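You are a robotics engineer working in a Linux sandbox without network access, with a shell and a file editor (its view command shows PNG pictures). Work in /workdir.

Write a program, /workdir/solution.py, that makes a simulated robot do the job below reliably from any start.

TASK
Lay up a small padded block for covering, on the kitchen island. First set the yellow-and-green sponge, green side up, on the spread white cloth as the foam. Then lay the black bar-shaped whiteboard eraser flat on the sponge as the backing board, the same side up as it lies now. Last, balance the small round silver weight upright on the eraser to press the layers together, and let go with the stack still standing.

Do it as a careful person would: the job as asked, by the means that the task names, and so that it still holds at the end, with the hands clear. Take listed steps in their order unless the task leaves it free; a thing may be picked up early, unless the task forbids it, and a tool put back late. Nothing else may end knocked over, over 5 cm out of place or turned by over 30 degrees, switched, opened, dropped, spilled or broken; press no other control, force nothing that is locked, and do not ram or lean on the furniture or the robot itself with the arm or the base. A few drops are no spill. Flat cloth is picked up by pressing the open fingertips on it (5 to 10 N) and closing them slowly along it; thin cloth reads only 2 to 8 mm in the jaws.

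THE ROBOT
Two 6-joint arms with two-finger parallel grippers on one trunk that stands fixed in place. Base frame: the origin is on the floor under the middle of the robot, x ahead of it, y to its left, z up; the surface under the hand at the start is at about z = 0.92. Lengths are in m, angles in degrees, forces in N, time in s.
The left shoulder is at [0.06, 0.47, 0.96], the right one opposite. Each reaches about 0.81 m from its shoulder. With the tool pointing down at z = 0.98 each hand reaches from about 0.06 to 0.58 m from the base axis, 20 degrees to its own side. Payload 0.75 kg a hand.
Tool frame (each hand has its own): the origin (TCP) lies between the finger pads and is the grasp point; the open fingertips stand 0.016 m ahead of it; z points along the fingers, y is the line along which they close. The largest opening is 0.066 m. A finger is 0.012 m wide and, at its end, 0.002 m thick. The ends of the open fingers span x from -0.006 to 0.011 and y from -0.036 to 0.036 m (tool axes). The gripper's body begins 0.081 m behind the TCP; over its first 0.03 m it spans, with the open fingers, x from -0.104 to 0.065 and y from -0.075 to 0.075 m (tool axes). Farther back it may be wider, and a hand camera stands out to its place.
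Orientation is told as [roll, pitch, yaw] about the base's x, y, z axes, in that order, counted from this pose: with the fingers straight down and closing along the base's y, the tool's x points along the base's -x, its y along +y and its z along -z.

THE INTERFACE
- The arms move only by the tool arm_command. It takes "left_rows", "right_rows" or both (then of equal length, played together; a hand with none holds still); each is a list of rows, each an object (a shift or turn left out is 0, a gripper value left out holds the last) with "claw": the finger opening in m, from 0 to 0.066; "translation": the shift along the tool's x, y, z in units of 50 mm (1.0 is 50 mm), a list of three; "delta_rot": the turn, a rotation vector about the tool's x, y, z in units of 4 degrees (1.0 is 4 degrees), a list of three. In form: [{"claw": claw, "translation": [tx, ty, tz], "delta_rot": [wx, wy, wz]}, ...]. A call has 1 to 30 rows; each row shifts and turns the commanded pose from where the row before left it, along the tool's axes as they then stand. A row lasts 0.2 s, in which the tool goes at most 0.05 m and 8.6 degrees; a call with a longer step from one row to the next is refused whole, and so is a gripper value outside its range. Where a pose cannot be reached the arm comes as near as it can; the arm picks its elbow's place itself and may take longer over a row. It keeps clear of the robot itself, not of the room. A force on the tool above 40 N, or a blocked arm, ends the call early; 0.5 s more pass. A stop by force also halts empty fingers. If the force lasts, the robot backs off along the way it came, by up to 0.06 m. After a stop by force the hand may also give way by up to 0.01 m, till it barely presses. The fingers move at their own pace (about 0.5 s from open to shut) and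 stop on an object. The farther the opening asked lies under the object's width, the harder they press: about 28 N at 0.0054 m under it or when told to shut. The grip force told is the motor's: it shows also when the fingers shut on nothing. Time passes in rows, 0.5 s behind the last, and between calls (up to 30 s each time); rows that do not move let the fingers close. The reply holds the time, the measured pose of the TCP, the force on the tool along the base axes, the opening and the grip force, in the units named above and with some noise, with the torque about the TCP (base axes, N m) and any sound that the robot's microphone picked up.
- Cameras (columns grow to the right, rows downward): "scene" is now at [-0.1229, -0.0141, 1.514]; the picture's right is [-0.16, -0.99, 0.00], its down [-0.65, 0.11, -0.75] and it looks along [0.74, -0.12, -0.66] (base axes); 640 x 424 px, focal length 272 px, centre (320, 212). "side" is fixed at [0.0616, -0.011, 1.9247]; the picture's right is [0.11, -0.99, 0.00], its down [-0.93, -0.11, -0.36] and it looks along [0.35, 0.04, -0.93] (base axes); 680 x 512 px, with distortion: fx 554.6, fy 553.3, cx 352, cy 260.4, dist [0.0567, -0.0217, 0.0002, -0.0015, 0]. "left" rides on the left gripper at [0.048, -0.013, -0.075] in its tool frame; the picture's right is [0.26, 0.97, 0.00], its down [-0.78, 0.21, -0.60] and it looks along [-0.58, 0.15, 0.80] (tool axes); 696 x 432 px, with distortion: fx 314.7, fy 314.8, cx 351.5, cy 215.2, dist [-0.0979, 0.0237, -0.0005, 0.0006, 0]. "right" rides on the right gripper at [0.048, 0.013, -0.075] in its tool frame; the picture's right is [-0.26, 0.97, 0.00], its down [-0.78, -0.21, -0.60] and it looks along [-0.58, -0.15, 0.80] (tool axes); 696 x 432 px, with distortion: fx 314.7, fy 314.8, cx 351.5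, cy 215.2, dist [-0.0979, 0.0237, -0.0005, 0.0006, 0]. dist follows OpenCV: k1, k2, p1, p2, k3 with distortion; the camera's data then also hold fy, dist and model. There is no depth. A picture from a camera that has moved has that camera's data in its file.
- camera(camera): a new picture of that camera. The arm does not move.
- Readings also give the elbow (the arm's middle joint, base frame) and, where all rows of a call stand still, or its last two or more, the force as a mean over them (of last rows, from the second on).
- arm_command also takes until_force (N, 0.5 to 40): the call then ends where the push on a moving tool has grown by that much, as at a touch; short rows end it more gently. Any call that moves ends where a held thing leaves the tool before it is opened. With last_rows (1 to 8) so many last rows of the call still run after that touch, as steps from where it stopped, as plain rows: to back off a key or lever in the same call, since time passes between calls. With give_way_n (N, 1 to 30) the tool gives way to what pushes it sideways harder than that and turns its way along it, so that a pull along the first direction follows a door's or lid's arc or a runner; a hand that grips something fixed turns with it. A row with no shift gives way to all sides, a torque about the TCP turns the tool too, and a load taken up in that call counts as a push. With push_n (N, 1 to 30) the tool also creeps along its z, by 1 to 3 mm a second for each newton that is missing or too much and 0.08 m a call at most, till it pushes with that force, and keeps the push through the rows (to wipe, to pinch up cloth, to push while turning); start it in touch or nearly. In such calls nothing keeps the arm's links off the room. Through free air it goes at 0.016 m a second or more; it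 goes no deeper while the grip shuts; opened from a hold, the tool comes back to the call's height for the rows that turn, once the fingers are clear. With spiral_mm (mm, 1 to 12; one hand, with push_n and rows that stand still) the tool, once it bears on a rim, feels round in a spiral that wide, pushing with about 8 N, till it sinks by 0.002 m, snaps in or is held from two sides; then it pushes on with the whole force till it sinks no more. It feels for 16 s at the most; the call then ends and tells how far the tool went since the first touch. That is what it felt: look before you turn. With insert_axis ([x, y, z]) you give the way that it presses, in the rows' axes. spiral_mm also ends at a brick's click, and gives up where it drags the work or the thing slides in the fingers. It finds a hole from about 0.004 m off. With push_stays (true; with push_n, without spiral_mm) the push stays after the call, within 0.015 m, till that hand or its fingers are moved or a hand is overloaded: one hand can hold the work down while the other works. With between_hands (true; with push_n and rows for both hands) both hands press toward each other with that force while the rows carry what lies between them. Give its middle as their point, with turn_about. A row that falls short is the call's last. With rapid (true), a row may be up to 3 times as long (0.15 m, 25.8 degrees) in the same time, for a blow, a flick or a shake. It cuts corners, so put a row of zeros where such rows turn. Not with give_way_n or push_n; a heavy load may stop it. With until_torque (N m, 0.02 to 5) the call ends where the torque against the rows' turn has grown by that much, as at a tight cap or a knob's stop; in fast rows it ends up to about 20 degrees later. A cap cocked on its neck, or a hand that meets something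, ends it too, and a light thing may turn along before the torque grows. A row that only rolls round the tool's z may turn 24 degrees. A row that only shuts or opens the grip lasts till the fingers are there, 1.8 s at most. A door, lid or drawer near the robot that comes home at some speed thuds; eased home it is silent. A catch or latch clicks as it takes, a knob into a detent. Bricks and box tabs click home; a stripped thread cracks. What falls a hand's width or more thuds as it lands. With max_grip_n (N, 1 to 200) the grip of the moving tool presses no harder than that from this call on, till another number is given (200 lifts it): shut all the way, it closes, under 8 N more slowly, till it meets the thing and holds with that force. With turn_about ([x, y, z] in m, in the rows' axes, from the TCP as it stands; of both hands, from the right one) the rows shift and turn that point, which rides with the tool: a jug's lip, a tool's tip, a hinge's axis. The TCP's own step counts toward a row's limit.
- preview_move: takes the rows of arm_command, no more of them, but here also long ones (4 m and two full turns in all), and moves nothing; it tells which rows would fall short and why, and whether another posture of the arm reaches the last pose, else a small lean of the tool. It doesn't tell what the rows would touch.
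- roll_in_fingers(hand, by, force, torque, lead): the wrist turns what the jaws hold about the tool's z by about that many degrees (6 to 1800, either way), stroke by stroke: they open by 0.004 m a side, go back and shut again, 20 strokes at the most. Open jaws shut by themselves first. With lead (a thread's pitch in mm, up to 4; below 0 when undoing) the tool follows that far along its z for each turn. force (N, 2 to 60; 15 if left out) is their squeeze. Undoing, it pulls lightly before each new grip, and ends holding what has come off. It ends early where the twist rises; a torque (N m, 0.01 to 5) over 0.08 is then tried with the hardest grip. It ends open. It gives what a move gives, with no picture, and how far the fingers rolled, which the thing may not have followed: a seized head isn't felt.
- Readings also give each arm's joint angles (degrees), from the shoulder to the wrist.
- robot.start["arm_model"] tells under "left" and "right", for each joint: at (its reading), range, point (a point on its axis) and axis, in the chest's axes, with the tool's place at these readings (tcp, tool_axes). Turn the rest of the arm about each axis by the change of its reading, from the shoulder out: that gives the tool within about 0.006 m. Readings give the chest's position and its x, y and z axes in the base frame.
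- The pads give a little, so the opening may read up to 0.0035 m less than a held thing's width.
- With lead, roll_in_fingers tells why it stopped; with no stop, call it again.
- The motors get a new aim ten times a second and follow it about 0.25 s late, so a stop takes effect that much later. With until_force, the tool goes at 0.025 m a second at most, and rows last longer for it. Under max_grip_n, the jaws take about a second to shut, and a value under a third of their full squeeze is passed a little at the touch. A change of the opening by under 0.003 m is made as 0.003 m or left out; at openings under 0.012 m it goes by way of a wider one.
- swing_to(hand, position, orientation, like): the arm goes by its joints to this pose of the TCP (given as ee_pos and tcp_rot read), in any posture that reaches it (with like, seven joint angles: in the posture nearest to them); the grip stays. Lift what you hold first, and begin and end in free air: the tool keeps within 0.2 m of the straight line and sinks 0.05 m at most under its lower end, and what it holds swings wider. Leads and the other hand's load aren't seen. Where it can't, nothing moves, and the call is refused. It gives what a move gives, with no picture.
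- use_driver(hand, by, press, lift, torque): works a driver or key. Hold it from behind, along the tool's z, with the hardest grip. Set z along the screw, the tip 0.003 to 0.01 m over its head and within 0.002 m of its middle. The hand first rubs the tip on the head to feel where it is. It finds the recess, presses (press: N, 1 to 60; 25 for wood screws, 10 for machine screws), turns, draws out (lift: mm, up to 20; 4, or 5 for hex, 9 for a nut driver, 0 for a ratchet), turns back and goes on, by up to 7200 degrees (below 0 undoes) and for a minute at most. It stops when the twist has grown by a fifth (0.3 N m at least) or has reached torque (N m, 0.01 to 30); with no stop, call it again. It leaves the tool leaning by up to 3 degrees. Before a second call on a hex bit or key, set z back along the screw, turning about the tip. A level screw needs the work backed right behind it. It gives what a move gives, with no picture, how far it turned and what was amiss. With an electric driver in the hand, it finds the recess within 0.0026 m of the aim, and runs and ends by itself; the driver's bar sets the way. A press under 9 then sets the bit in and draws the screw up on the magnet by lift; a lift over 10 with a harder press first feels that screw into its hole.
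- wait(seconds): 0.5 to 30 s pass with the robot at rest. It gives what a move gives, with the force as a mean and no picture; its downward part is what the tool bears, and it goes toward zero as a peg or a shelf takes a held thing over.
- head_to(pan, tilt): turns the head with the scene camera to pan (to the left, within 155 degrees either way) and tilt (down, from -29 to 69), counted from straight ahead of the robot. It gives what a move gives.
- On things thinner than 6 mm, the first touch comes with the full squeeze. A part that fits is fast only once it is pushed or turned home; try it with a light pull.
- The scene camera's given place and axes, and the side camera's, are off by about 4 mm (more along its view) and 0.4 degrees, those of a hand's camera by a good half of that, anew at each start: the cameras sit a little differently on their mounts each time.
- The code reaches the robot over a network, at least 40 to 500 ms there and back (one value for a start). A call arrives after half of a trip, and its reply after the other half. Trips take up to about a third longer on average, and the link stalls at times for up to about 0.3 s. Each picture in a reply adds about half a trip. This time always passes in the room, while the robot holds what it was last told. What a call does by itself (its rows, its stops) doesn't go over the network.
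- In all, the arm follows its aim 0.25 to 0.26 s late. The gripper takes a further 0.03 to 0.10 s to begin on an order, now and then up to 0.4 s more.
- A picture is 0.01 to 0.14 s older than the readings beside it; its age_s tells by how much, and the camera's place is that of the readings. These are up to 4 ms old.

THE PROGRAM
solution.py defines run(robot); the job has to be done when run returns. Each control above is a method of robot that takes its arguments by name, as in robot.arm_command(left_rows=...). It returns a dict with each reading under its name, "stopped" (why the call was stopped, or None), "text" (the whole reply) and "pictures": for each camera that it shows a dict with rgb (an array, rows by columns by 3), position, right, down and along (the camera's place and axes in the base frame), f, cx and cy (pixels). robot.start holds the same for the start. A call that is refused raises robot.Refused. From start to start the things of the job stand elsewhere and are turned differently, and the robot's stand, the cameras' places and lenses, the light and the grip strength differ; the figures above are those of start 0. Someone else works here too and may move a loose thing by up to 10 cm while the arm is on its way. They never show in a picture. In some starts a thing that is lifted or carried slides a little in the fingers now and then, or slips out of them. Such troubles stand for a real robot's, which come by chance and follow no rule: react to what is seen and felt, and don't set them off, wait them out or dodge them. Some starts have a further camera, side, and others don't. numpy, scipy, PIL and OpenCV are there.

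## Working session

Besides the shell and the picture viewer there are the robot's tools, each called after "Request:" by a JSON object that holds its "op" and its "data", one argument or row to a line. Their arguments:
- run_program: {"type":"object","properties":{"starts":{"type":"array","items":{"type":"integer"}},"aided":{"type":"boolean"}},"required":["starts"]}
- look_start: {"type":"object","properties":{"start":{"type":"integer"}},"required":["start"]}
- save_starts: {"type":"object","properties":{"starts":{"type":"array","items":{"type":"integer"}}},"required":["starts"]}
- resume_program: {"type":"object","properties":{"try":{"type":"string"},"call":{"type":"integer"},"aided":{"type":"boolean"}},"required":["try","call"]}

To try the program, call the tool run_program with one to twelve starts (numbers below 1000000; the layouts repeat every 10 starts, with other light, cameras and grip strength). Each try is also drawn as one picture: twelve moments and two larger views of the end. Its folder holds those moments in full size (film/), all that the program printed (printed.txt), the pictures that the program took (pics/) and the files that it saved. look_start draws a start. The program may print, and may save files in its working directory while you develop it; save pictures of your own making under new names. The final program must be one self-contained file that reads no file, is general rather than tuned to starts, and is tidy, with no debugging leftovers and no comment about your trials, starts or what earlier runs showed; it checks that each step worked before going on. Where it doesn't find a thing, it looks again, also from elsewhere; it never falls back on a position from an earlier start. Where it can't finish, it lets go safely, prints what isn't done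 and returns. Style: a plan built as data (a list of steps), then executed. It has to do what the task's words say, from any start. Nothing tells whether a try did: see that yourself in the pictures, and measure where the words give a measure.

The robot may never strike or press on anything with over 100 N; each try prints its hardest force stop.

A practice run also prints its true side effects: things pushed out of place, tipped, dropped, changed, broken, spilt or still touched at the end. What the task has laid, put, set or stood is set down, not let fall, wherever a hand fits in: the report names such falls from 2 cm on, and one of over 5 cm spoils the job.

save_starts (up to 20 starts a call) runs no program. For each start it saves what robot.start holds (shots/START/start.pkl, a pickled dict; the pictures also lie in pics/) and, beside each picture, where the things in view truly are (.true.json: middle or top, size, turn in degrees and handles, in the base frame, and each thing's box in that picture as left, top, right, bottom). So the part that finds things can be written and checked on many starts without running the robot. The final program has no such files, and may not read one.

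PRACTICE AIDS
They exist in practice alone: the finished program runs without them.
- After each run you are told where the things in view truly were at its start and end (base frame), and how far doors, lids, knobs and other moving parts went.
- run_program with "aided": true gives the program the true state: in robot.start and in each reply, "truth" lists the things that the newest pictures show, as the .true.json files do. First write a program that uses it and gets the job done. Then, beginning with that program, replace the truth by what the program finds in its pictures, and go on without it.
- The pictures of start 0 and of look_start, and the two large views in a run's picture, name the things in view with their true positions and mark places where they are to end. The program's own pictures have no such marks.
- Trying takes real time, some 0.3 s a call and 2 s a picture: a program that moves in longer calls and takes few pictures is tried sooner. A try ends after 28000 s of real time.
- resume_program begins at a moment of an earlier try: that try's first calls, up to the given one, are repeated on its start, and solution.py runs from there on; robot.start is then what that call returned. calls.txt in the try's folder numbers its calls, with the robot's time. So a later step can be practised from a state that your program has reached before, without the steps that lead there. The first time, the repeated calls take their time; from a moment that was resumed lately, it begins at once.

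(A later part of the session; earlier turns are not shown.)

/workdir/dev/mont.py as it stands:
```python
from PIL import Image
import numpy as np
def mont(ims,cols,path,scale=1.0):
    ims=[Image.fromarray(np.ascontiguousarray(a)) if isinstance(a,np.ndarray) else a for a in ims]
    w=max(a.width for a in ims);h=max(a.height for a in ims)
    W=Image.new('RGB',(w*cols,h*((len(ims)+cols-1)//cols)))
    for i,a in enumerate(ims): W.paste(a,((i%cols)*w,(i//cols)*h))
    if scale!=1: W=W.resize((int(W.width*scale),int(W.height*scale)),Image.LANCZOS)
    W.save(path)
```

```bash
cd /workdir; cat dev/p3_arm.py dev/p4_plan.py dev/p5_scene.py
```

```text
# ------------------------------------------------------------------ the arms

SHOULDER = {"left": np.array([0.06, 0.47, 0.96]), "right": np.array([0.06, -0.47, 0.96])}
UPPER_ARM, FOREARM, HAND = 0.3059, 0.300, 0.200
LONGEST_REACH = 0.6045  # shoulder to wrist, short of a straight elbow
POINTING_DOWN = np.diag([-1.0, 1.0, -1.0])
WIDE_OPEN, EMPTY = 0.066, 0.012  # the jaws' widest opening, and one under which they hold nothing

# One finger in the tool's frame, y counted outward from its pad.
FINGERTIP = lattice([-0.005, 0.008], [0, 0.003], [0.016])
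BLADE = np.vstack([FINGERTIP, lattice([0.026], [0.024], [-0.046]), lattice([-0.03], [0.008, 0.026], [-0.055])])
KNUCKLE = np.vstack([lattice([0.026], [0.005, 0.024], [-0.046]), lattice([0.02], [0.007, 0.026], [-0.06])])
FINGER_EDGES = np.array([[[0.0156, 0.0178, -0.0195], [0.0077, 0.0028, 0.0178]],
                         [[0.0066, 0.0001, 0.0163], [-0.0033, 0.0001, 0.0152]],
                         [[-0.0008, -0.0001, 0.0174], [-0.0211, 0.0055, -0.0392]]])
PALM = np.vstack([lattice(np.linspace(-0.104, 0.065, 6), np.linspace(-0.075, 0.075, 5), [-0.081]),
                  lattice([-0.104, 0.065], np.linspace(-0.075, 0.075, 5), [-0.115]),
                  lattice([-0.05, 0.05], [-0.05, 0, 0.05], [-0.16, -0.2])])


def both_fingers(points, gap):
    return [(points + [0, gap / 2, 0]) * [1, side, 1] for side in (-1, 1)]


def finger_outline(gap):
    """Points on the fingers' silhouette, and its direction there."""
    parts = np.concatenate([np.linspace(0.08, 0.92, count) for count in (14, 5, 14)])[:, None]
    edges = np.repeat(FINGER_EDGES, (14, 5, 14), axis=0)
    along = edges[:, 1] - edges[:, 0]
    return np.vstack(both_fingers(edges[:, 0] + parts * along, gap)), np.vstack([along * [1, -1, 1], -along])


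def joints_for(side, tool):
    """Waist, upper arm's lean, elbow's bend and the three wrist angles; no bend means out of reach."""
    wrist = tool.pos - HAND * tool.rot[..., 2] - SHOULDER[side]
    cos_bend = np.clip(((wrist ** 2).sum(-1) - UPPER_ARM ** 2 - FOREARM ** 2) / (2 * UPPER_ARM * FOREARM), -1, 1)
    waist, bend = bearing(wrist), np.arccos(cos_bend)
    lean = (np.arctan2(distance(wrist, 0), wrist[..., 2])
            - np.arctan2(FOREARM * np.sin(bend), UPPER_ARM + FOREARM * cos_bend))
    m = (rot_z(waist) @ rot_y(lean + bend)).swapaxes(-1, -2) @ tool.rot
    return np.stack([waist, lean, bend, np.arctan2(m[..., 1, 2], m[..., 0, 2]),
                     np.arccos(np.clip(m[..., 2, 2], -1, 1)), np.arctan2(m[..., 2, 1], -m[..., 2, 0])], -1)


def tool_at(side, joints):
    upper = rot_z(joints[0]) @ rot_y(joints[1])
    fore = upper @ rot_y(joints[2])
    rot = fore @ rot_z(joints[3]) @ rot_y(joints[4]) @ rot_z(joints[5])
    return Pose(SHOULDER[side] + UPPER_ARM * upper[:, 2] + FOREARM * fore[:, 2] + HAND * rot[:, 2], rot)


def joint_lag(joints, slack):
    """How far each joint rests off its command: slack is 0 after a forward move, 1 after a backward one."""
    tool = np.sin(joints[1] + joints[2] + joints[4])
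    lever = UPPER_ARM * np.sin(joints[1]) + FOREARM * np.sin(joints[1] + joints[2]) + HAND * tool
    low = np.array([-0.12, 2.0 * lever - 0.56, 0.0, -0.16, 0.1 * tool - 0.2, -0.16])
    high = np.array([0.14, 2.75 * lever + 1.08, 0.75 - 0.5 * tool, 0.14, 0.2 * tool + 0.2, 0.16])
    return np.radians(low + slack * (high - low))


def stance_of(side, tool):
    """The wrist's distance and bearing from the shoulder, the tool's height and its three turns."""
    wrist = tool.pos - HAND * tool.rot[:, 2] - SHOULDER[side]
    turns = Rotation.from_matrix(rot_z(-bearing(wrist)) @ tool.rot @ POINTING_DOWN).as_euler("ZXY")
    return np.array([distance(wrist, 0), bearing(wrist), tool.pos[2], *turns])


def tools_in(side, stances):
    """The tool's poses for rows of stances, drawn in where they lie out of reach."""
    out, waist, height = stances[:, :3].T
    rot = rot_z(waist) @ Rotation.from_euler("ZXY", stances[:, 3:]).as_matrix() @ POINTING_DOWN
    up = height - HAND * rot[:, 2, 2] - SHOULDER[side][2]
    out = np.minimum(out, np.sqrt(LONGEST_REACH ** 2 - up ** 2))
    return Pose(SHOULDER[side] + np.stack([out * np.cos(waist), out * np.sin(waist), up], 1) + HAND * rot[..., 2], rot)


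class Arm:
    """One arm.  Its methods take and give true poses; `error` leads from the readings to them."""

    def __init__(self, robot, side):
        self.robot, self.side = robot, side
        self.slack = np.full(6, 0.5)
        self.error = Pose(np.zeros(3), np.eye(3))  # in axes that turn with the arm's bearing
        self.held, self.grip = None, None  # the thing in the jaws, and its pose in the tool's frame
        self.among_things = False  # low enough to have to rise before going anywhere
        self.stone_colour = None
        self.read(robot.start)
        self.given_mount = self.reading.inverse() @ View(robot.start["pictures"][side]).camera
        self.mount_errors = []
        outward = np.sign(SHOULDER[side][1])
        self.rest = Pose(np.array([0.27, 0.62 * outward, 1.13]), rot_z(0.6 * outward) @ POINTING_DOWN)

    def read(self, reply):
        turn = Rotation.from_euler("xyz", reply[self.side + "_tcp_rot"], degrees=True).as_matrix()
        self.reading = Pose(np.array(reply[self.side + "_ee_pos"]), turn @ POINTING_DOWN)
        self.gap = reply[self.side + "_finger_gap"]
        self.reply = reply #DEV
        self.carry_along()

    def hold(self, thing, grip):
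        self.held, self.grip = thing, grip
        self.carry_along()

    def carry_along(self):
        if self.held:
            self.held.pose = self.pose @ self.grip

    @property
    def parked(self):
        return np.linalg.norm(self.pose.pos - self.rest.pos) < 0.05

    def error_at(self, pos):
        axes = rot_z(bearing(pos - SHOULDER[self.side]))
        return Pose(axes @ self.error.pos, axes @ self.error.rot @ axes.swapaxes(-1, -2))

    @property
    def pose(self):
        error = self.error_at(self.reading.pos)
        return Pose(self.reading.pos + error.pos, error.rot @ self.reading.rot)

    def reading_for(self, pose):
        error = self.error_at(pose.pos - self.error_at(pose.pos).pos)
        return Pose(pose.pos - error.pos, error.rot.swapaxes(-1, -2) @ pose.rot)

    def learn(self, pose):
        """Take note that the tool truly stands at this pose."""
        axes = rot_z(bearing(self.reading.pos - SHOULDER[self.side]))
        self.error = Pose(axes.T @ (pose.pos - self.reading.pos), axes.T @ pose.rot @ self.reading.rot.T @ axes)
        self.carry_along()

    @property
    def mount(self):
        """The hand camera's pose in the tool's frame, corrected by where it sees the fingers."""
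        return self.given_mount.shifted(-np.median(self.mount_errors or [np.zeros(3)], axis=0))

    def bodies(self):
        """Convex bodies that cover the fingers, the palm and the forearm."""
        waist, lean = joints_for(self.side, self.reading)[:2]
        elbow = SHOULDER[self.side] + UPPER_ARM * (rot_z(waist) @ rot_y(lean))[:, 2]
        joint = lattice(*[[-0.045, 0.045]] * 3)
        forearm = np.vstack([self.pose.apply(-HAND * UP) + joint, elbow + joint])
        fingers = both_fingers(np.vstack([BLADE, KNUCKLE]), self.gap)
        palm = np.vstack([PALM, *both_fingers(KNUCKLE, self.gap)])
        return [self.pose.apply(part) for part in (*fingers, palm)] + [forearm]

    def picture(self):
        """A view from the hand, less the fingers."""
        view = View(self.robot.camera(camera=self.side)["pictures"][self.side])
        self.reading = view.camera @ self.given_mount.inverse()
        self.carry_along()
        if self.held is None and self.gap > WIDE_OPEN - 0.002:
            seen, support = fit_edges(view, -view.light, lambda _: finger_outline(self.gap), self.reading,
                                      np.array([0.003] * 3 + [0] * 3), (0.006, 0.003, 0.0015, 0.001), 0.15, 0.0004)
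            if support > 0.7:
                self.mount_errors.append((self.reading.inverse() @ seen).pos)
            self.fsup=support #DEV
        view.camera = self.pose @ self.mount
        fingers = both_fingers(BLADE, self.gap) + both_fingers(KNUCKLE, self.gap)
        return view.without([self.pose.apply(part) for part in fingers], 0.001)

    def command(self, rows, **options):
        for first in range(0, len(rows), 30):
            reply = self.robot.arm_command(**{self.side + "_rows": rows[first:first + 30]}, **options)
            self.read(reply)
            if self.held and (self.gap < EMPTY or "left the tool" in (reply["stopped"] or "")):
                lost, self.held = self.held, None
                lost.pose = None
                raise Trouble(f"the {lost.name} has slipped out of the fingers")
            if reply["stopped"]:
                raise Trouble(f"the {self.side} arm was stopped: {reply['stopped']}")

    def follow(self, stances, step):
        """Lead the tool through these stances, commanding ahead of the joints' sag and friction."""
        joints = joints_for(self.side, self.reading)
        aim, rows = tool_at(self.side, joints - joint_lag(joints, self.slack)), []
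        for ahead in joints_for(self.side, tools_in(self.side, stances)):
            self.slack = np.clip(self.slack - (ahead - joints) / np.radians(0.08), 0, 1)
            last, joints, aim = aim, ahead, tool_at(self.side, ahead - joint_lag(ahead, self.slack))
            move = last.inverse() @ aim
            turn = vector_of(move.rot)
            length, angle = np.linalg.norm(move.pos), np.degrees(np.linalg.norm(turn))
            parts = int(max(length / min(1.5 * step, 0.048), angle / 8)) + 1
            for part in range(parts):
                rows.append({"translation": (turn_of(-turn * part / parts) @ move.pos / parts / 0.05).tolist(),
                             "delta_rot": (np.degrees(turn) / parts / 4).tolist()})
        self.command(rows + [{}])

    def way_to(self, goal, step):
        """Stances from here to the goal, in terms of the readings."""
        start, end = stance_of(self.side, self.reading), stance_of(self.side, self.reading_for(goal))
        length = max(np.linalg.norm(goal.pos - self.pose.pos), np.abs(end - start)[[1, 3, 4, 5]].max() / 3.5)
        return np.linspace(start, end, int(length / step) + 2)

    def move(self, goal, step=0.008):
        """Go the short way to a pose nearby."""
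        self.follow(self.way_to(goal, step)[1:], step)

    def travel(self, goal, headroom, step):
        """Go to a pose, rising wherever headroom(tool poses) falls below zero.  A load rises as late as it can."""
        direct = self.way_to(goal, step)
        stances, slope = direct.copy(), 0.6
        if self.held:
            stances[1:-1, 2], slope = direct[:, 2].min(), 1.5
        tools = tools_in(self.side, stances)
        error = self.error_at(tools.pos)
        heights = stances[:, 2] + np.maximum(-headroom(Pose(tools.pos + error.pos, error.rot @ tools.rot)), 0)
        apart = np.abs(np.subtract.outer(*[np.arange(len(heights))] * 2))
        stances[:, 2] = (heights - slope * step * np.maximum(apart - 1, 0)).max(1)
        self.follow(np.vstack([stances, direct[-1:]]), step)

    def open(self, gap=WIDE_OPEN):
        self.held = None
        self.command([{"claw": gap}, {}, {}])

    def shut(self, squeeze):
        self.command([{"claw": 0.0}, {}, {}], max_grip_n=squeeze)


# ------------------------------------------------------------------ choosing arm, grip and way

FINGER_POINTS = np.vstack([FINGERTIP, KNUCKLE, *np.linspace(FINGERTIP[[0, 1, 3]], BLADE[[5, 6, 4]], 5)[1:]])
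HAND_POINTS = np.vstack([PALM, *both_fingers(FINGER_POINTS, WIDE_OPEN)])
HAND_MARGINS = np.where(np.arange(len(HAND_POINTS)) < len(PALM), 0.006, -0.002)
TIP = np.array([0.0015, 0.0, 0.016])  # midway between the fingertips
TIP_PATHS = lattice([-0.005, 0.008], [-0.034, -0.024, 0.024, 0.034], [0.016])  # as the jaws shut
SPOTS = lattice(np.arange(0.3, 0.73, 0.03), np.arange(-0.39, 0.4, 0.03), [TOP])


@dataclass
class Leg:
    """One move of a thing by one arm; grip is the tool's pose in the thing's frame."""
    cost: float
    arm: Arm
    grip: Pose
    source: Pose
    target: Pose
    final: bool


def grips_for(thing, rolls=(0,), shallow=False):
    """Grips on the thing, and what each costs.  A tilt above zero hangs the camera under the fingers.

    A shallow grip takes only its top; it cannot lift, but lets the hand lie flatter and reach farther.
    """
    tip_height, inset = (thing.size[2] - 0.01, thing.inset / 3) if shallow else (thing.tip_height, thing.inset)
    tilt, roll, hold = lattice(np.radians(thing.tilts), np.radians(rolls), range(len(thing.holds.pos))).T
    rot = rot_x(roll) @ rot_y(-tilt) @ POINTING_DOWN
    grips = Pose(-rot @ (TIP - inset * UP), rot)
    lowest = grips.apply(np.vstack(both_fingers(FINGERTIP, WIDE_OPEN)))[..., 2].min(1)
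    grips = thing.holds[hold.astype(int)] @ grips.shifted(np.outer(tip_height - lowest, UP))
    return grips, (tilt / 0.7) ** 2 + (tilt / 0.9) ** 4 + (roll / 0.25) ** 2


def drawn_back(tool, height):
    """The tool raised by this much, and drawn back along its tilt."""
    lean = tool.rot[:, 2] * [1, 1, 0] / tool.rot[2, 2]
    return tool.shifted(height * (UP + lean / max(1.0, np.linalg.norm(lean) / 0.6)))


def headroom(tools, relief, points=HAND_POINTS, margins=HAND_MARGINS):
    """How far each pose of the tool keeps these points over what stands on the counter."""
    places = tools.apply(points)
    return (places[..., 2] - Counter.lookup(relief, places) - margins).min(-1)


def effort(arm, tools, relief):
    """How awkward each pose of the tool is to work at (infinite if it won't do), and the wrist's turn."""
    joints = np.degrees(joints_for(arm.side, arm.reading_for(tools.shifted(0.025 * UP))))
    bend, twist, pitch, turn = np.moveaxis(joints[..., 2:], -1, 0)
    cost = (3 * ramp(bend, 50, 15) ** 2 + 9 * ramp(bend, 18, 0)
            + 0.4 * ramp(np.abs(turn), 60, 170) ** 2 + ramp(pitch, 105, 120))
    able = (bend > 1) & (pitch > 15) & (pitch < 120) & (np.abs(twist) < 80) & (np.abs(turn) < 167)
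    able[able] = headroom(tools[able], relief) > 0
    return np.where(able, cost, np.inf), np.radians(turn)


def leg_costs(arm, grips, sources, targets, relief):
    """The cost of a move from each source to each target with each grip."""
    poses, costs = grips
    take, turn_from = effort(arm, sources[:, None] @ poses, relief)
    put, turn_to = effort(arm, targets[:, None] @ poses, relief)
    return take[:, None] + put + costs + 0.12 * (turn_from[:, None] - turn_to) ** 2


def best_leg(arm, grips, sources, targets, relief, extra, final):
    costs = leg_costs(arm, grips, sources, targets, relief) + extra
    source, target, grip = np.unravel_index(costs.argmin(), costs.shape)
    return Leg(costs.min(), arm, grips[0][grip], sources[source], targets[target], final)


def cheapest(legs):
    return min((leg for leg in legs if np.isfinite(leg.cost)), key=lambda leg: leg.cost, default=None)


def choose_leg(arms, thing, goals, goal_costs, relief, room, snags):
    """The thing's next move: straight to a goal, or to a free spot from which that is easier; None if none.

    With no goals it is only set aside.  A thing in the jaws keeps its arm and grip.  After
    repeated setbacks the grip is varied.
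    """
    holder = next((arm for arm in arms if arm.held is thing), None)
    here = thing.pose @ standing(0, 0, 0, [0] if holder else thing.ways)

    def best(targets, costs, final):
        grips = (holder.grip.inverse()[None], 0) if holder else grips_for(thing, (0,) if final else thing.rolls)
        whims = np.random.default_rng(thing.setbacks).random((len(here.pos), 1, len(grips[0].pos)))
        costs = costs[:, None] + whims * np.clip(2 * thing.setbacks - 2, 0, 6)
        if not holder:
            costs = costs + 4 * Counter.lookup(snags, (here[:, None] @ grips[0]).apply(TIP_PATHS)).mean(-1)[:, None]
        return [best_leg(arm, grips, here, targets, relief, costs, final) for arm in ([holder] if holder else arms)]

    legs = best(goals, goal_costs, True) if goals else []
    if all(leg.cost > (4.0 if holder else 1.5) for leg in legs):
        spots = SPOTS[(distance(SPOTS, thing.pose.pos) < 0.33) & (Counter.lookup(room, SPOTS) > 0.03)]
        yaws = np.radians(np.arange(0, 360, 20))
        stops = standing(*np.repeat(spots, len(yaws), 0).T, np.tile(yaws, len(spots)))
        space = Counter.lookup(room, stops.apply(thing.footprint)).min(1)
        costs = 1.0 + 2 * distance(stops.pos, thing.pose.pos) + ramp(space, 0.05, 0.015)
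        if goals and len(spots):
            onward = np.min([leg_costs(arm, grips_for(thing), stops, goals, relief).min(2) for arm in arms], 0)
            alike = (onward + goal_costs).min(1).reshape(len(spots), -1, len(yaws) // 2 if len(thing.turns) > 1 else 1)
            costs += np.broadcast_to(alike.min(1, keepdims=True), alike.shape).ravel()
        useful = np.isfinite(costs) & (space > 0.015)
        if useful.any():
            legs += best(stops[useful], costs[useful], False)
    return cheapest(legs)


def choose_drag(arms, thing, relief, room):
    """A short slide over the counter in a shallow grip, to where the arm works at more ease; None if none."""
    here = thing.pose @ standing(0, 0, 0, thing.ways)
    spots = SPOTS[np.abs(distance(SPOTS, thing.pose.pos) - 0.065) < 0.02]
    swept = np.linspace(0, spots - thing.pose.pos, 4)[1:, :, None] + thing.pose.apply(thing.footprint)
    spots = spots[Counter.lookup(room, swept).min((0, 2)) > 0]
    if not len(spots):
        return None
    stops = standing(*np.repeat(spots, len(here.pos), 0).T, np.tile(here.yaw, len(spots)))
    return cheapest([best_leg(arm, grips_for(thing, thing.rolls, True), here, stops, relief, 0, False) for arm in arms])


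# ------------------------------------------------------------------ what is where

class Scene:
    """What is known of the counter and the things, and the looks that keep it up to date."""
    HEAD_LOOKS = ((0, 42), (14, 36), (-14, 48))  # pan and tilt

    def __init__(self, robot, arms, things):
        self.robot, self.arms, self.things = robot, arms, things
        self.counter = None
        self.head_look = None

    def held(self, thing):
        return any(arm.held is thing for arm in self.arms)

    def others(self, thing):
        return [other for other in self.things if other is not thing and other.pose]

    def floor_under(self, thing, points):
        """The height at which the thing would rest with its middle at each of these points."""
        heights = np.full(points.shape[:-1], TOP)
        for layer in self.things[:self.things.index(thing)]:
            if layer.pose and not self.held(layer):
                heights = np.maximum(heights, layer.top * layer.bears(points))
        return heights

    def may_rest(self, thing, pose):
        """Whether its middle would be borne at this pose, and no part of it be inside another layer."""
        floors = self.floor_under(thing, np.vstack([pose.pos, pose.apply(0.7 * thing.footprint)]))
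        return floors[0] > pose.pos[2] - 0.009 and floors.max() < pose.pos[2] + 0.009

    def rests_on(self, thing, support):
        return bool(thing.pose and support.pose and not self.held(thing)
                    and abs(thing.pose.pos[2] - support.top) < 0.009 and support.beyond(thing.pose.pos) < 0)

    def relocate(self, thing, pose, unseen):
        """Take note of the thing's new pose; unseen things that rest on it are presumed to have gone along."""
        for other in unseen:
            if self.rests_on(other, thing):
                self.relocate(other, pose @ thing.pose.inverse() @ other.pose, unseen)
        thing.pose = pose

    def relief(self, thing=None):
        """The height of what stands on the counter, this thing and the flat cloth left aside."""
        heights = np.where(self.counter.off_board < 0.012, TOP + BOARD_HEIGHT, TOP)
        for other in self.others(thing):
            if not other.flat:
                heights = np.where(other.beyond(CELLS) < 0.012, np.maximum(heights, other.top), heights)
        return heights

    def cloth_cover(self, margin=0.015):
        """The cells on or next to a cloth."""
        covers = [thing.cover for thing in self.others(None) if thing.flat]
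        return ndimage.binary_dilation(np.any(covers + [np.zeros(CELLS.shape[:2])], 0), disc(margin))

    def snags(self, thing):
        """Where fingertips that reach down for the thing would land on a cloth beside it."""
        return self.cloth_cover(0.005) & (thing.pose.pos[2] < TOP + 0.003)

    def room(self, thing):
        """How far each place is from the other things, the board and the counter's rim."""
        return np.min([self.counter.inland - 0.02, self.counter.off_board]
                      + [other.beyond(CELLS) for other in self.others(thing)], 0)

    def head_view(self, look=0):
        """A picture from the head, less the arms.  The first one maps the counter."""
        if self.head_look != look:
            self.robot.head_to(pan=self.HEAD_LOOKS[look][0], tilt=self.HEAD_LOOKS[look][1])
            self.head_look = look
        view = View(self.robot.camera(camera="scene")["pictures"]["scene"])
        if self.counter is None:
            self.counter = Counter(view)
            DEV.head(self, view) #DEV
            return view
        view.balance(self.counter.colour)
        view = view.without([body for arm in self.arms if not arm.parked for body in arm.bodies()], 0.004)
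        if look == 0 and all(arm.parked for arm in self.arms):
            self.counter.add(view)
        DEV.head(self, view) #DEV
        return view

    def hand_view(self, arm):
        """A picture from the hand.  Where it shows enough stone, it also tells where the hand is.

        A load that has slid in the fingers is followed as well.
        """
        view = arm.picture()
        stone = view.without([thing.hull() for thing in self.others(None)], 0.003)
        arm.stone_colour = self.counter.colour_in(stone) or arm.stone_colour
        if arm.stone_colour is None:
            raise Trouble(f"the {arm.side} camera does not see the counter")
        view.balance(arm.stone_colour)
        if self.counter.register(stone):
            view.camera = stone.camera
            arm.learn(view.camera @ arm.mount.inverse())
            view.quality = stone.quality #DEV
        DEV.view(self, arm, view) #DEV
        if arm.held and arm.held.shows_in_jaws:
            fits = (arm.held.fit(view, arm.held.pose.shifted(-slid * UP), IN_THE_JAWS, 0.008)
                    for slid in (0, 0.005, 0.01, 0.015, 0.02))
            seen = next(filter(None, fits), None)
            DEV.held(arm, arm.held, view, seen) #DEV
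            arm.hold(arm.held, arm.pose.inverse() @ (seen or arm.held.pose))
        return view

    def unhidden(self, view, thing, floor):
        """The view less the other things that stand higher than this floor."""
        for other in self.others(thing):
            if other.top > floor + 0.003:
                view = other.cut_from(view)
        for layer in self.things[self.things.index(thing) + 1:]:
            if layer.plain:
                view = view.hiding(layer.likeness(view) > 0.6)
        return view

    def confirm(self, thing, view):
        """The thing's exact pose, if the view shows it about where it was."""
        floor = self.floor_under(thing, thing.pose.pos)
        pose = standing(*thing.pose.pos[:2], floor, thing.pose.yaw)
        pose = thing.fit_resting(self.unhidden(view, thing, floor), pose)
        DEV.found('confirm', thing, view, pose) #DEV
        return pose

    def search(self, thing, view, allowed):
        """The thing's pose at one of the allowed places, on whatever it would rest on there."""
        floors, guesses = self.floor_under(thing, PLACES), []
        for floor in np.unique(floors[allowed]):
            rest, there = self.unhidden(view, thing, floor), ndimage.maximum_filter(floors == floor, 5)
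            guesses += [(*guess, rest) for guess in thing.guesses(rest, self.counter, floor, allowed & there)]
        for _, guess, rest in sorted(guesses, key=lambda guess: -guess[0])[:5]:
            pose = thing.fit_resting(rest, guess)
            thing.scores = round(float(_), 2) #DEV
            DEV.found('search', thing, view, pose) #DEV
            if pose and self.may_rest(thing, pose):
                alike = pose @ standing(0, 0, 0, thing.ways)
                return alike[np.cos(alike.yaw - (thing.pose or pose).yaw).argmax()]
        return None

    def track(self, arm, thing, within):
        """Look at the thing from the hand; it has to be about where it was.  True if it was measured."""
        view, was = self.hand_view(arm), thing.pose
        seen = self.confirm(thing, view) or self.search(thing, view, distance(PLACES, was.pos) < 0.12)
        if seen is None:
            if not thing.lingers(view):
                thing.rule_out()
                raise Trouble(f"the {thing.name} is not where it was")
            return False
        self.relocate(thing, seen, self.things)
        if np.linalg.norm(seen.pos - was.pos) > within or np.cos(seen.yaw - was.yaw) < np.cos(0.3):
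            raise Trouble(f"the {thing.name} has been moved")
        return True

    def under_load(self, thing, missing):
        """Whether an unmistakable layer was seen at a height that only this one can hold it at."""
        return not thing.flat and any(other.plain and other not in missing and self.rests_on(other, thing)
                                      for other in self.others(thing))

    def look_round(self):
        """Update all things from the head, turning it while one is missing; returns those not seen."""
        missing = [thing for thing in self.things if not self.held(thing)]
        for look in range(len(self.HEAD_LOOKS)):
            view = self.head_view(look)
            for thing in list(missing):
                allowed = np.all([distance(PLACES, place) > 0.02 for place in thing.ruled_out + [np.zeros(3)]], 0)
                seen = thing.pose and not thing.flat and self.confirm(thing, view)  # a cloth fits too readily
                seen = seen or self.search(thing, view, allowed)
                if seen:
                    missing.remove(thing)
                    if not thing.pose or np.linalg.norm(seen.pos - thing.pose.pos) > 0.012:
                        self.relocate(thing, seen, missing)
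                    if thing.flat:
                        thing.map_cover(view)
            missing = [thing for thing in missing if not self.under_load(thing, missing)]
            if not missing:
                break
        return missing
```

```bash
cd /workdir; cat dev/p6_job.py; cat dev/build.sh; cat dev/sh.py
```

```text
# ------------------------------------------------------------------ the job

@dataclass(frozen=True)
class Step:
    words: str
    thing: str
    support: str


PLAN = [
    Step("set the sponge, green side up, on the cloth", thing="sponge", support="cloth"),
    Step("lay the eraser flat on the sponge", thing="eraser", support="sponge"),
    Step("balance the weight upright on the eraser", thing="weight", support="eraser"),
]
MOST_MOVES = 20


class Job:
    LOOKOUTS = ((0.32, 0.28), (0.3, 0.08), (0.5, 0.1), (0.52, 0.3))  # ahead, and to the arm's own side

    def __init__(self, robot):
        self.arms = [Arm(robot, side) for side in SHOULDER]
        self.things = {thing.name: thing for thing in (Cloth(), Sponge(), Eraser(), Weight())}
        self.scene = Scene(robot, self.arms, list(self.things.values()))
        self.origin = None  # the tool's pose just after it lifted its load

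    def is_done(self, step):
        """Whether the layer rests on the middle of its support; one that bears the next is given more leeway."""
        thing, support = self.things[step.thing], self.things[step.support]
        laden = any(self.scene.rests_on(other, thing) for other in self.scene.others(thing))
        leeway = thing.leeway * (1.5 if laden else 1.0)
        return self.scene.rests_on(thing, support) and distance(thing.pose.pos, support.pose.pos) < leeway

    # ---- getting about

    def travel(self, arm, goal):
        """Cross the counter well above all that stands on it; a load stays as low as is safe."""
        if self.scene.counter is None:
            return arm.move(goal, 0.03)
        relief = self.scene.relief(arm.held)
        if arm.held:
            floor = np.where(relief > TOP, relief + 0.02, TOP + arm.held.clearance + 0.008 * self.scene.cloth_cover())
            points = np.vstack([HAND_POINTS, arm.grip.apply(arm.held.footprint - arm.held.sag * UP)])
            arm.travel(goal, lambda tools: headroom(tools, floor, points, 0.0), 0.02)
        else:
            arm.travel(goal, lambda tools: headroom(tools, np.maximum(relief, TOP + 0.03), HAND_POINTS, 0.03), 0.03)

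    def withdraw(self, arm):
        """Get the hand out of the way: back to where it took its load, or open and parked."""
        if arm.held is None and arm.gap < WIDE_OPEN - 0.004:
            arm.open(WIDE_OPEN if arm.gap > EMPTY else 2 * EMPTY)  # shut jaws may have caught the cloth
        if arm.among_things:
            arm.among_things = False
            arm.move(arm.pose.shifted((0.025 + arm.held.sag) * UP) if arm.held else drawn_back(arm.pose, 0.06))
        if arm.held:
            self.travel(arm, self.origin.shifted(arm.held.sag * UP))
        elif not arm.parked:
            self.travel(arm, arm.rest)
        if arm.held is None and arm.gap < WIDE_OPEN - 0.004:
            arm.open()

    def survey(self):
        """With the hands out of the way, find all things: from the head, or else from the hands."""
        for arm in self.arms:
            self.withdraw(arm)
        missing = self.scene.look_round()
        for arm in self.arms:
            if missing and not any(other.held for other in self.arms):
                missing = self.scout(arm, missing)
        for thing in missing:
            thing.pose, thing.ruled_out = None, []

    def scout(self, arm, missing):
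        """Look over the arm's side of the counter from the hand; returns the things still not seen."""
        for ahead, aside in self.LOOKOUTS:
            place = np.array([ahead, aside * np.sign(SHOULDER[arm.side][1]), TOP + 0.16])
            self.travel(arm, Pose(place, rot_z(bearing(place - SHOULDER[arm.side])) @ POINTING_DOWN))
            view = self.scene.hand_view(arm)
            found = {thing: self.scene.search(thing, view, distance(PLACES, place) < 0.25) for thing in missing}
            for thing, pose in found.items():
                thing.pose = pose or thing.pose
            missing = [thing for thing in missing if found[thing] is None]
            if not missing:
                break
        self.withdraw(arm)
        return missing

    # ---- taking and putting

    def steer(self, arm, thing, offset, slack, step):
        """Bring the tool to this pose in the thing's frame, looking after each move.  True if a look measured it."""
        measured = False
        for allowed in (1, 1, 1.5, 2):
            arm.move(thing.pose @ offset, step)
            measured |= self.scene.track(arm, thing, 0.015)
            now = thing.pose.inverse() @ arm.pose
            miss = np.append(now.pos - offset.pos, np.linalg.norm(vector_of(now.rot @ offset.rot.T)))
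            DEV.miss(arm, miss) #DEV
            if (np.abs(miss) < allowed * np.array([*slack, 0.04])).all():
                return measured
        raise Trouble(f"the {arm.side} hand does not settle at the {thing.name}")

    def close_in(self, thing, leg):
        """Bring the open jaws round the thing."""
        arm, thing.pose = leg.arm, leg.source
        self.travel(arm, thing.pose @ drawn_back(leg.grip, 0.065))
        measured = self.scene.track(arm, thing, 0.025)
        arm.among_things = True
        above = drawn_back(leg.grip, thing.size[2] - thing.tip_height + 0.008)
        if not (self.steer(arm, thing, above, (0.005, 0.005, 0.008), 0.008) or measured):
            thing.rule_out()
            raise Trouble(f"the {thing.name} does not show clearly from the hand")
        self.steer(arm, thing, leg.grip, (0.003, 0.003, 0.0025), 0.005)

    def drag(self, thing, leg):
        """Pinch the thing lightly and draw it over the counter."""
        arm = leg.arm
        self.close_in(thing, leg)
        arm.shut(min(thing.squeeze, 10))
        DEV.say('gap', arm.gap, 'drag') #DEV
        if arm.gap < EMPTY:
            raise Trouble(f"the fingers did not close on the {thing.name}")
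        arm.move(leg.target @ leg.grip, 0.005)
        DEV.say('gap', arm.gap, 'dragged') #DEV
        thing.pose, thing.setbacks = leg.target, 0

    def take(self, thing, leg):
        """Grip the thing and lift it."""
        arm = leg.arm
        self.close_in(thing, leg)
        if thing.sink:
            arm.move(arm.pose.shifted(-thing.sink * UP))
        offset = (thing.pose.inverse() @ arm.pose).pos - leg.grip.pos
        arm.shut(thing.squeeze)
        DEV.say('gap', arm.gap, arm.reply[arm.side + '_gripper_force'], 'offset', offset * 1000, 'after', ((thing.pose.inverse() @ arm.pose).pos - leg.grip.pos) * 1000) #DEV
        if not thing.gaps[0] < arm.gap < thing.gaps[1]:
            raise Trouble(f"the fingers did not close on the {thing.name}")
        across = leg.grip.rot[:, 1]
        arm.hold(thing, leg.grip.shifted(offset - across * (across @ offset)).inverse())
        self.origin = drawn_back(arm.pose, thing.clearance + 0.003)
        arm.move(self.origin)
        lifted = thing.pose
        self.scene.hand_view(arm)
        if thing.pose.pos[2] < lifted.pos[2] - 0.007:
            self.set_down(arm)
            raise Trouble(f"the {thing.name} has slid in the fingers")
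        arm.among_things = False

    def set_down(self, arm):
        """Lower the load onto what is under it, and let go."""
        thing, arm.among_things = arm.held, True
        place = standing(*thing.pose.pos[:2], self.scene.floor_under(thing, thing.pose.pos), thing.pose.yaw)
        arm.move(place @ arm.grip.inverse(), 0.003)
        arm.open()
        thing.pose = place

    def follow_support(self, support, view, landed):
        """Measure the layer that the load is to go on; from the head, if the hand does not see it.

        The load hides its ends, so the hand corrects it only crosswise.  Once the load has landed
        and hides much of it, a glimpse will do, unless it shows somewhere else.
        """
        scene, was = self.scene, support.pose.pos
        seen = scene.confirm(support, view)
        if seen:
            along = seen.rot[:, 0]
            support.pose = seen.shifted(along * (along @ (was - seen.pos)))
            return
        overview = scene.head_view()
        seen = scene.confirm(support, overview) or scene.search(support, overview, distance(PLACES, was) < 0.16)
        glimpsed = landed and support.lingers(scene.unhidden(view, support, was[2]))
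        if not (distance(seen.pos, was) < 0.012 if seen else glimpsed):
            raise Trouble(f"the {support.name} is not where it was")

    def put(self, thing, leg, support):
        """Carry the thing to its target, which moves with the support, set it down and let go."""
        arm = leg.arm
        seat = support and support.pose.inverse() @ leg.target

        def look(landed=False):
            """The target as it is now, and how far the thing is off it."""
            view = self.scene.hand_view(arm)
            if support:
                self.follow_support(support, view, landed)
            place = support.pose @ seat if support else leg.target
            DEV.miss(arm, np.append((place.inverse() @ thing.pose).pos, 0)) #DEV
            return place, distance(thing.pose.pos, place.pos)

        hover = (0.026 if support else thing.clearance) + thing.sag
        self.travel(arm, leg.target.shifted(hover * UP) @ arm.grip.inverse())
        arm.among_things = True
        target, miss = look()
        for height, slack in ((0.013, 1), (0.011, 1), (0.009, 1.5)) if support else ():
            arm.move(target.shifted(height * UP) @ arm.grip.inverse())
            target, miss = look()
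            if miss < slack * thing.slack:
                break
        press = 0.0 if support else 0.003  # a sponge that is pressed in throws the load off as it is let go
        for _ in range(2):
            arm.move(target.shifted(-press * UP) @ arm.grip.inverse(), 0.003)
            if thing.pose.pos[2] < target.pos[2] + 0.003:
                break
        for _ in range(3):
            was, (target, miss) = target, look(landed=True)
            if support and miss > 3 * thing.slack:
                raise Trouble(f"the {thing.name} has come down off the middle of the {support.name}")
            if distance(target.pos, was.pos) < 0.002:
                break
        thing.pose = standing(*thing.pose.pos[:2], target.pos[2], thing.pose.yaw)
        thing.ruled_out, thing.setbacks = [], 0
        arm.open()
        self.scene.confirm(thing, self.scene.hand_view(arm)) #DEV
        arm.move(drawn_back(arm.pose, 0.05))
        arm.among_things = False
        thing.pose = self.scene.confirm(thing, self.scene.hand_view(arm)) or thing.pose

    # ---- one move toward a step

    @staticmethod
    def goals(thing, support):
        """Where on the support the thing may go, and what each place costs."""
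        if support.flat:
            shoulder = min(SHOULDER.values(), key=lambda shoulder: distance(shoulder, support.pose.pos))
            yaw, turns = bearing(support.pose.pos - shoulder), np.radians([-30, -15, 0, 15, 30])
        else:
            yaw, turns = support.pose.yaw, np.radians([0] if len(thing.turns) > 1 else [-30, -15, 0, 15, 30])
        yaws = yaw + np.append(turns, turns + np.pi)
        return standing(*support.pose.pos[:2], support.top, yaws), np.tile(turns ** 2, 2)

    def in_the_way(self, thing, support):
        """The uppermost later layer that lies on the thing or where it is to go."""
        later = self.scene.things[self.scene.things.index(thing) + 1:]
        on_it = [other for other in later if other.pose and thing.beyond(other.pose.pos) < 0]
        at_goal = [other for other in later if other.pose and other.beyond(support.pose.pos) < 0.09]
        return max(on_it + at_goal, key=lambda other: other.top, default=None)

    def crowding(self, thing):
        """The uppermost other layer that leaves the fingers no room beside the thing."""
        rim = thing.pose.apply(thing.footprint)
        near = [other for other in self.scene.others(thing)
                if other.top > thing.pose.pos[2] + 0.009 and other.beyond(rim).min() < 0.045]
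        return max(near, key=lambda other: other.top, default=None)

    def move(self, thing, support=None, may_clear=True):
        """Move the thing once: onto the support, nearer to it, or without one just aside.

        If it is at the very end of the arms' reach it is dragged; if it is hemmed in, its neighbour moves instead.
        """
        scene, loose = self.scene, not self.scene.held(thing)
        goals, costs = self.goals(thing, support) if support else (None, None)
        relief, room = scene.relief(thing), scene.room(thing)
        leg = choose_leg(self.arms, thing, goals, costs, relief, room, scene.snags(thing))
        thing.setbacks += 1  # unless the move gets to its end
        far = min(distance(shoulder, thing.pose.pos) for shoulder in SHOULDER.values()) > 0.7
        slide = loose and far and (leg is None or leg.cost > 5.5) and choose_drag(self.arms, thing, relief, room)
        DEV.say('LEG?', leg and round(leg.cost, 2)) if slide else None #DEV
        DEV.leg(thing, slide or leg) if slide or leg else None #DEV
        if slide:
            self.drag(thing, slide)
        elif leg:
            if loose:
                self.take(thing, leg)
            self.put(thing, leg, support if leg.final and not support.flat else None)
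        elif loose and may_clear and self.crowding(thing):
            self.move(self.crowding(thing), may_clear=False)
        else:
            if loose:
                thing.rule_out()
            raise Trouble(f"neither arm can bring the {thing.name} to its place")

    def advance(self, step):
        """Make the next move that the step needs."""
        thing, support = self.things[step.thing], self.things[step.support]
        load = next((arm.held for arm in self.arms if arm.held), None)
        if not thing.pose or not support.pose:
            if load:
                return self.move(load)
            raise Trouble(f"the {(support if thing.pose else thing).name} is nowhere to be seen")
        obstacle = self.in_the_way(thing, support)
        mover = load or obstacle or thing
        self.move(mover, support if mover is thing and obstacle is None else None)

    def let_go(self):
        """Set what a hand still holds back where it was taken from, and park both hands."""
        for arm in self.arms:
            with contextlib.suppress(Trouble):
                self.withdraw(arm)
                if arm.held:
                    self.set_down(arm)
            if arm.held:
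                arm.open()
            self.withdraw(arm)


def run(robot):
    job, left = Job(robot), PLAN
    setbacks = (Trouble, robot.Refused, ValueError, RuntimeError)
    for moves in range(MOST_MOVES + 1):
        try:
            job.survey()
            left = list(itertools.dropwhile(job.is_done, PLAN))
            if not left:
                print("Done: the stack stands, and the hands are clear.")
                return
            if moves < MOST_MOVES:
                job.advance(left[0])
        except setbacks as setback:
            print(f"Looking again: {setback}")
            if not isinstance(setback, Trouble): DEV.say(traceback.format_exc()) #DEV
    try:
        job.let_go()
    except setbacks as setback:
        print(f"Could not clear the hands: {setback}")
    print("Not done: " + "; ".join(step.words for step in left))
#!/bin/bash
# dev build keeps #DEV lines; "final" strips them
cd /workdir
cat dev/p[0-9]_*.py > dev/all.py
if [ "$1" = final ]; then grep -v '#DEV' dev/all.py > solution.py; elif [ "$1" = dev ]; then cat dev/all.py dev/devtail.py > solution.py; fi
import sys,glob,pickle,cv2,numpy as np; sys.path.insert(0,'/workdir/dev')
from mont import mont
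run=sorted(glob.glob(f'/workdir/runs/*{sys.argv[1]}'))[-1]; log=pickle.load(open(run+'/log.pkl','rb'))
idx=eval(sys.argv[2]); cols=int(sys.argv[3]) if len(sys.argv)>3 else 4; sc=float(sys.argv[4]) if len(sys.argv)>4 else 0.55
ims=[]
for i in idx:
    if i>len(log): continue
    e=log[i-1 if i>0 else i]; a=e['pic']['rgb'].copy()
    for uv,ok in e['marks']:
        for u in uv: cv2.circle(a,(int(round(u[0])),int(round(u[1]))),1 if e['side']!='head' else 0,(255,0,0) if ok else (255,0,255),-1)
    cv2.putText(a,str(e['n']),(5,30),0,1,(255,255,0),2); ims.append(a)
mont(ims,cols,'/workdir/pics/m0.png',sc)
```

```bash
cd /workdir; ls runs/053_start156; grep -n '' runs/053_start156/dev.txt | sed -n '95,215p' | cut -c1-190
```

```text
calls.txt
dev.txt
film
film.png
log.pkl
pics
printed.txt
solution.py
95:#30 left reg (134, 137) err [ 4.7  2.6 -0.6] [ 0.7 -0.1  0.5] bend 88 gap 0.0386
96:   miss [ 0.9 -2.  12.7] 0.0
97:#31 left reg (86, 88) err [ 4.5  2.2 -0.6] [ 0.7 -0.   0.5] bend 89 gap 0.0386
98:   miss [-0.6 -0.5  2.3] 0.0
99:#32 left reg (50, 50) err [ 4.3  2.3 -0.6] [ 0.7 -0.1  0.4] bend 89 gap 0.0655
100:   confirm weight (0.74, 0.71, 1.0) None dt None 
101:#33 left reg (215, 218) err [ 4.2  2.8 -0.4] [ 0.8 -0.1  0.6] bend 92 gap 0.0655
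102:   confirm weight (0.86, 0.81, 1.0) [449.   62.2 919.9] -40 dt [5.  2.2] 
103:#34 head 0
104:   search cloth (0.98, 0.89, 0.59) [ 572.8 -119.3  920. ] 82 dt [14.8 -0.3] 0.78
105:   confirm sponge (0.83, 0.97, 0.16) [ 576.2 -120.   925. ] 44 dt [12.2 -0. ] 
106:   confirm eraser (1.0, 0.97, 1.0) [ 580.7 -114.9  955.9] 42 dt [14.7  3.1] 
107:   confirm weight (0.92, 0.55) [449.   62.2 920. ] -40 dt [5.  2.2] 
108:LEG weight stack right cost 1.01 yaw/roll/tilt [ -5.1   0.  -35. ] -> [ 11.8   0.  -35. ] to [ 580.5 -113.4  982.3]
109:#35 right reg (170, 170) err [ 3.4 -7.9 -1.2] [ 1.7  0.9 -2. ] bend 57 gap 0.0661
110:   confirm weight (0.9, 0.97, 1.0) [448.9  61.4 920.4] 50 dt [4.9 1.4] 
111:#36 right reg (136, 137) err [ 3.7 -7.6 -1.8] [ 1.7  0.9 -2. ] bend 53 gap 0.0661
112:   confirm weight (0.81, 0.89, 1.0) [449.2  61.7 920.5] 50 dt [5.2 1.7] 
113:   miss [0.8 0.7 0.6] 0.7
114:#37 right reg (55, 58) err [ 3.9 -7.8 -1.9] [ 1.8  0.9 -2.1] bend 48 gap 0.0661
115:   confirm weight (0.81, 0.89, 1.0) None dt None 
116:   lingers 0.63 1.0
117:   miss [ 0.8 -0.9  0.2] 0.2
118:gap 0.0386 25.4 offset [ 1.6 -1.7 -0.8] after [ 2.  -2.8 -0.8]
119:#38 right reg (42, 44) err [ 3.8 -7.6 -2. ] [ 1.9  0.9 -1.8] bend 49 gap 0.0386
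120:STOPPED stopped in row 9 (right hand): the held thing left the tool; the commanded pose is now the measured one
121:PRINT Looking again: the weight has slipped out of the fingers
122:#39 head 0
123:   search cloth (0.89, 0.88, 0.59) [ 573.3 -119.2  920. ] 81 dt [15.3 -0.2] 0.76
124:   confirm sponge (0.85, 0.96, 0.15) [ 576.  -120.4  925. ] 45 dt [12.  -0.4] 
125:   confirm eraser (1.0, 0.97, 1.0) [ 580.6 -115.1  955.9] 42 dt [14.6  2.9] 
126:   search weight (0.92, 0.7) [510.  -5. 920.] 0 dt [7. 3.] 0.96
127:LEG weight stack right cost 2.54 yaw/roll/tilt [ 17.1   0.  -35. ] -> [ 11.8   0.  -35. ] to [ 580.5 -113.4  982.3]
128:#40 right reg (198, 210) err [ 5.1 -7.3 -0.3] [ 1.8  1.5 -1.6] bend 58 gap 0.0658
129:   confirm weight (0.83, 0.96, 0.99) [513.1  -2.2 920.2] 60 dt [10.1  5.8] 
130:#41 right reg (149, 157) err [ 5.4 -7.1 -1. ] [ 1.8  1.5 -1.6] bend 54 gap 0.0658
131:   confirm weight (0.68, 0.88, 1.0) [515.4  -0.2 920.1] 60 dt [12.4  7.8] 
132:   miss [-4.   0.8 -1.5] 0.5
133:#42 right reg (81, 94) err [ 5.4 -7.4 -1.4] [ 1.9  1.5 -1.5] bend 49 gap 0.0658
134:   confirm weight (0.68, 0.55, 1.0) [521.1   4.5 920.1] 60 dt [17.1 10.5] 
135:   miss [-4.3  1.7  3.1] 0.6
136:#43 right reg (67, 89) err [ 4.9 -7.6 -1.4] [ 2.   1.4 -1.4] bend 47 gap 0.0658
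137:   confirm weight (0.6, 0.52, 1.0) [522.9   7.6 920.1] 60 dt [16.9 11.6] 
138:   miss [-3.9  0.6  2.9] 0.5
139:#44 right reg (56, 91) err [ 4.4 -6.8 -1.4] [ 1.9  1.4 -1.7] bend 44 gap 0.0658
140:   confirm weight (0.71, 0.56, 1.0) [524.6  10.3 919.8] 60 dt [16.6 12.3] 
141:   miss [-3.2  0.4  3.2] 0.1
142:gap 0.035 26.0 offset [-2.4 -0.5  2.4] after [-2.5 -2.   2.2]
143:PRINT Looking again: the fingers did not close on the weight
144:#45 head 0
145:   search cloth (0.81, 0.87, 0.5) [ 577.5 -104.4  920. ] 75 dt [19.5  0.6] 0.62
146:   confirm sponge (0.88, 0.96, 0.2) [ 575.8 -106.1  925. ] 42 dt [12.8 -1.1] 
147:   confirm eraser (1.0, 0.98, 1.0) [ 579.8 -100.6  955.9] 40 dt [13.8  2.4] 
148:   confirm weight (0.69, 0.75) [524.6  10.3 920. ] 60 dt [13.6 13.3] 
149:LEG weight stack right cost 2.90 yaw/roll/tilt [ -1.2   0.  -45. ] -> [  2.3   0.  -45. ] to [585.5 -99.5 982.3]
150:#46 right reg (160, 176) err [ 5.5 -7.9 -1. ] [ 2.2  1.1 -1.4] bend 64 gap 0.0661
151:   confirm weight (0.67, 0.91, 0.99) [520.3   0.8 920.1] 45 dt [9.3 3.8] 
152:#47 right reg (146, 160) err [ 5.7 -8.  -2.1] [ 2.2  0.9 -1.5] bend 67 gap 0.0661
153:   confirm weight (0.59, 0.74, 1.0) [528.4   5.4 920. ] 45 dt [17.4  8.4] 
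154:   miss [-10.    3.5   0.5] 0.5
155:#48 right reg (140, 148) err [ 5.8 -7.9 -2.4] [ 2.2  0.9 -1.5] bend 63 gap 0.0661
156:   confirm weight (0.73, 0.68, 1.0) [528.    5.2 919.8] 45 dt [17.   8.2] 
157:   miss [-1.1 -0.2 -4.2] 0.7
158:#49 right reg None err [ 5.8 -7.9 -2.4] [ 2.2  0.9 -1.5] bend 58 gap 0.0658
159:   confirm weight (0.73, 0.68, 1.0) None dt None 
160:   lingers 0.53 1.0
161:   miss [ 2.1 -0.8  3.7] 0.6
162:#50 right reg None err [ 5.8 -7.9 -2.4] [ 2.2  0.9 -1.5] bend 59 gap 0.0661
163:   confirm weight (0.73, 0.68, 1.0) None dt None 
164:   lingers 0.62 1.0
165:   miss [1.8 0.3 3.6] 0.9
166:#51 right reg None err [ 5.8 -7.9 -2.4] [ 2.2  0.9 -1.5] bend 59 gap 0.0661
167:   confirm weight (0.73, 0.68, 1.0) None dt None 
168:   lingers 0.61 1.0
169:   miss [0.4 0.2 2.4] 0.8
170:gap 0.0342 25.4 offset [ 0.5 -0.1  2. ] after [ 1.2 -2.7  2.1]
171:PRINT Looking again: the fingers did not close on the weight
172:#52 head 0
173:   search cloth (0.78, 0.83, 0.52) [ 576.7 -100.   920. ] 75 dt [18.7  1. ] 0.59
174:   confirm sponge (0.84, 0.97, 0.24) [ 575.6 -102.2  925. ] 42 dt [12.6 -1.2] 
175:   confirm eraser (1.0, 0.98, 1.0) [580.1 -96.1 955.9] 39 dt [14.1  2.9] 
176:   confirm weight (0.83, 0.7) [528.    5.2 920. ] 45 dt [16.  10.2] 
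177:LEG weight stack right cost 4.00 yaw/roll/tilt [-19.2   0.  -40. ] -> [  2.3   0.  -40. ] to [585.5 -99.5 982.3]
178:#53 right reg (116, 128) err [ 5.5 -8.6 -1.1] [ 1.8  0.3 -2. ] bend 57 gap 0.0661
179:   confirm weight (0.5, 0.86, 1.0) None dt None 
180:   search weight (0.57, 0.89, 0.99) None dt None 0.74
181:   search weight (0.39, 0.59, 1.0) None dt None 0.53
182:   lingers 0.7 1.0
183:#54 right reg (110, 126) err [ 5.4 -8.4 -1.4] [ 1.8  0.4 -2.1] bend 54 gap 0.0661
184:   confirm weight (0.68, 0.63, 1.0) [528.6  -1.  920. ] 30 dt [16.6  4. ] 
185:   miss [ 1.8  6.3 -4. ] 0.5
186:#55 right reg (111, 128) err [ 5.3 -8.3 -1.4] [ 1.8  0.4 -2. ] bend 55 gap 0.0661
187:   confirm weight (0.62, 0.66, 0.99) [527.4  -1.7 920. ] 30 dt [15.4  3.3] 
188:   miss [ 2.5  0.4 -0.6] 0.8
189:#56 right reg (46, 75) err [ 6.  -8.1 -1.8] [ 1.8  0.4 -2.1] bend 53 gap 0.0661
190:   confirm weight (0.62, 0.66, 0.99) None dt None 
191:   lingers 0.38 1.0
192:   miss [-1.3 -0.1  3.9] 0.6
193:#57 right reg (42, 67) err [ 6.1 -8.  -2. ] [ 1.8  0.3 -2.1] bend 52 gap 0.0661
194:   confirm weight (0.62, 0.66, 0.99) None dt None 
195:   lingers 0.29 1.0
196:   miss [0.7 0.3 2.9] 0.5
197:#58 right reg (39, 64) err [ 6.3 -8.1 -1.6] [ 1.8  0.4 -2.1] bend 52 gap 0.0661
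198:   confirm weight (0.62, 0.66, 0.99) None dt None 
199:   lingers 0.32 1.0
200:   miss [1.2 0.5 2.7] 0.6
201:gap 0.0358 24.4 offset [2.5 0.1 2.4] after [ 4.4 -3.9  2.4]
202:PRINT Looking again: the fingers did not close on the weight
203:#59 head 0
204:   search cloth (0.77, 0.87, 0.48) [577.7 -98.6 920. ] 73 dt [19.7  1.4] 0.56
205:   confirm sponge (0.79, 0.96, 0.25) [ 574.8 -101.7  925. ] 41 dt [11.8 -1.7] 
206:   confirm eraser (1.0, 0.98, 1.0) [579.4 -95.3 955.9] 38 dt [13.4  2.7] 
207:   confirm weight (0.83, 0.75) [527.4  -1.7 920. ] 30 dt [19.4  3.3] 
208:LEG weight stack right cost 4.10 yaw/roll/tilt [-36.9   0.  -40. ] -> [  2.3   0.  -40. ] to [585.5 -99.5 982.3]
209:#60 right reg (97, 110) err [ 5.4 -9.6 -0.9] [ 1.6 -0.3 -1.9] bend 51 gap 0.0658
210:   confirm weight (0.76, 0.85, 1.0) [517.6  -2.9 920. ] 15 dt [9.6 2.1] 
211:#61 right reg (64, 68) err [ 5.4 -8.5 -0.6] [ 1.4 -0.2 -2.3] bend 50 gap 0.0658
212:   confirm weight (0.62, 0.69, 1.0) [517.6  -2.5 920. ] 15 dt [9.6 2.5] 
213:   miss [-0.4 -0.3 -2.2] 0.8
214:#62 right reg (44, 47) err [ 6.5 -8.5 -1.6] [ 1.5 -0.2 -2.3] bend 48 gap 0.0658
215:   confirm weight (0.62, 0.69, 1.0) None dt None 
```

```bash
cd /workdir; python dev/sh.py 053_start156 '[39,40,41,42,44,45,46,47,53]' 3 0.8
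```

```text
(no output)
```

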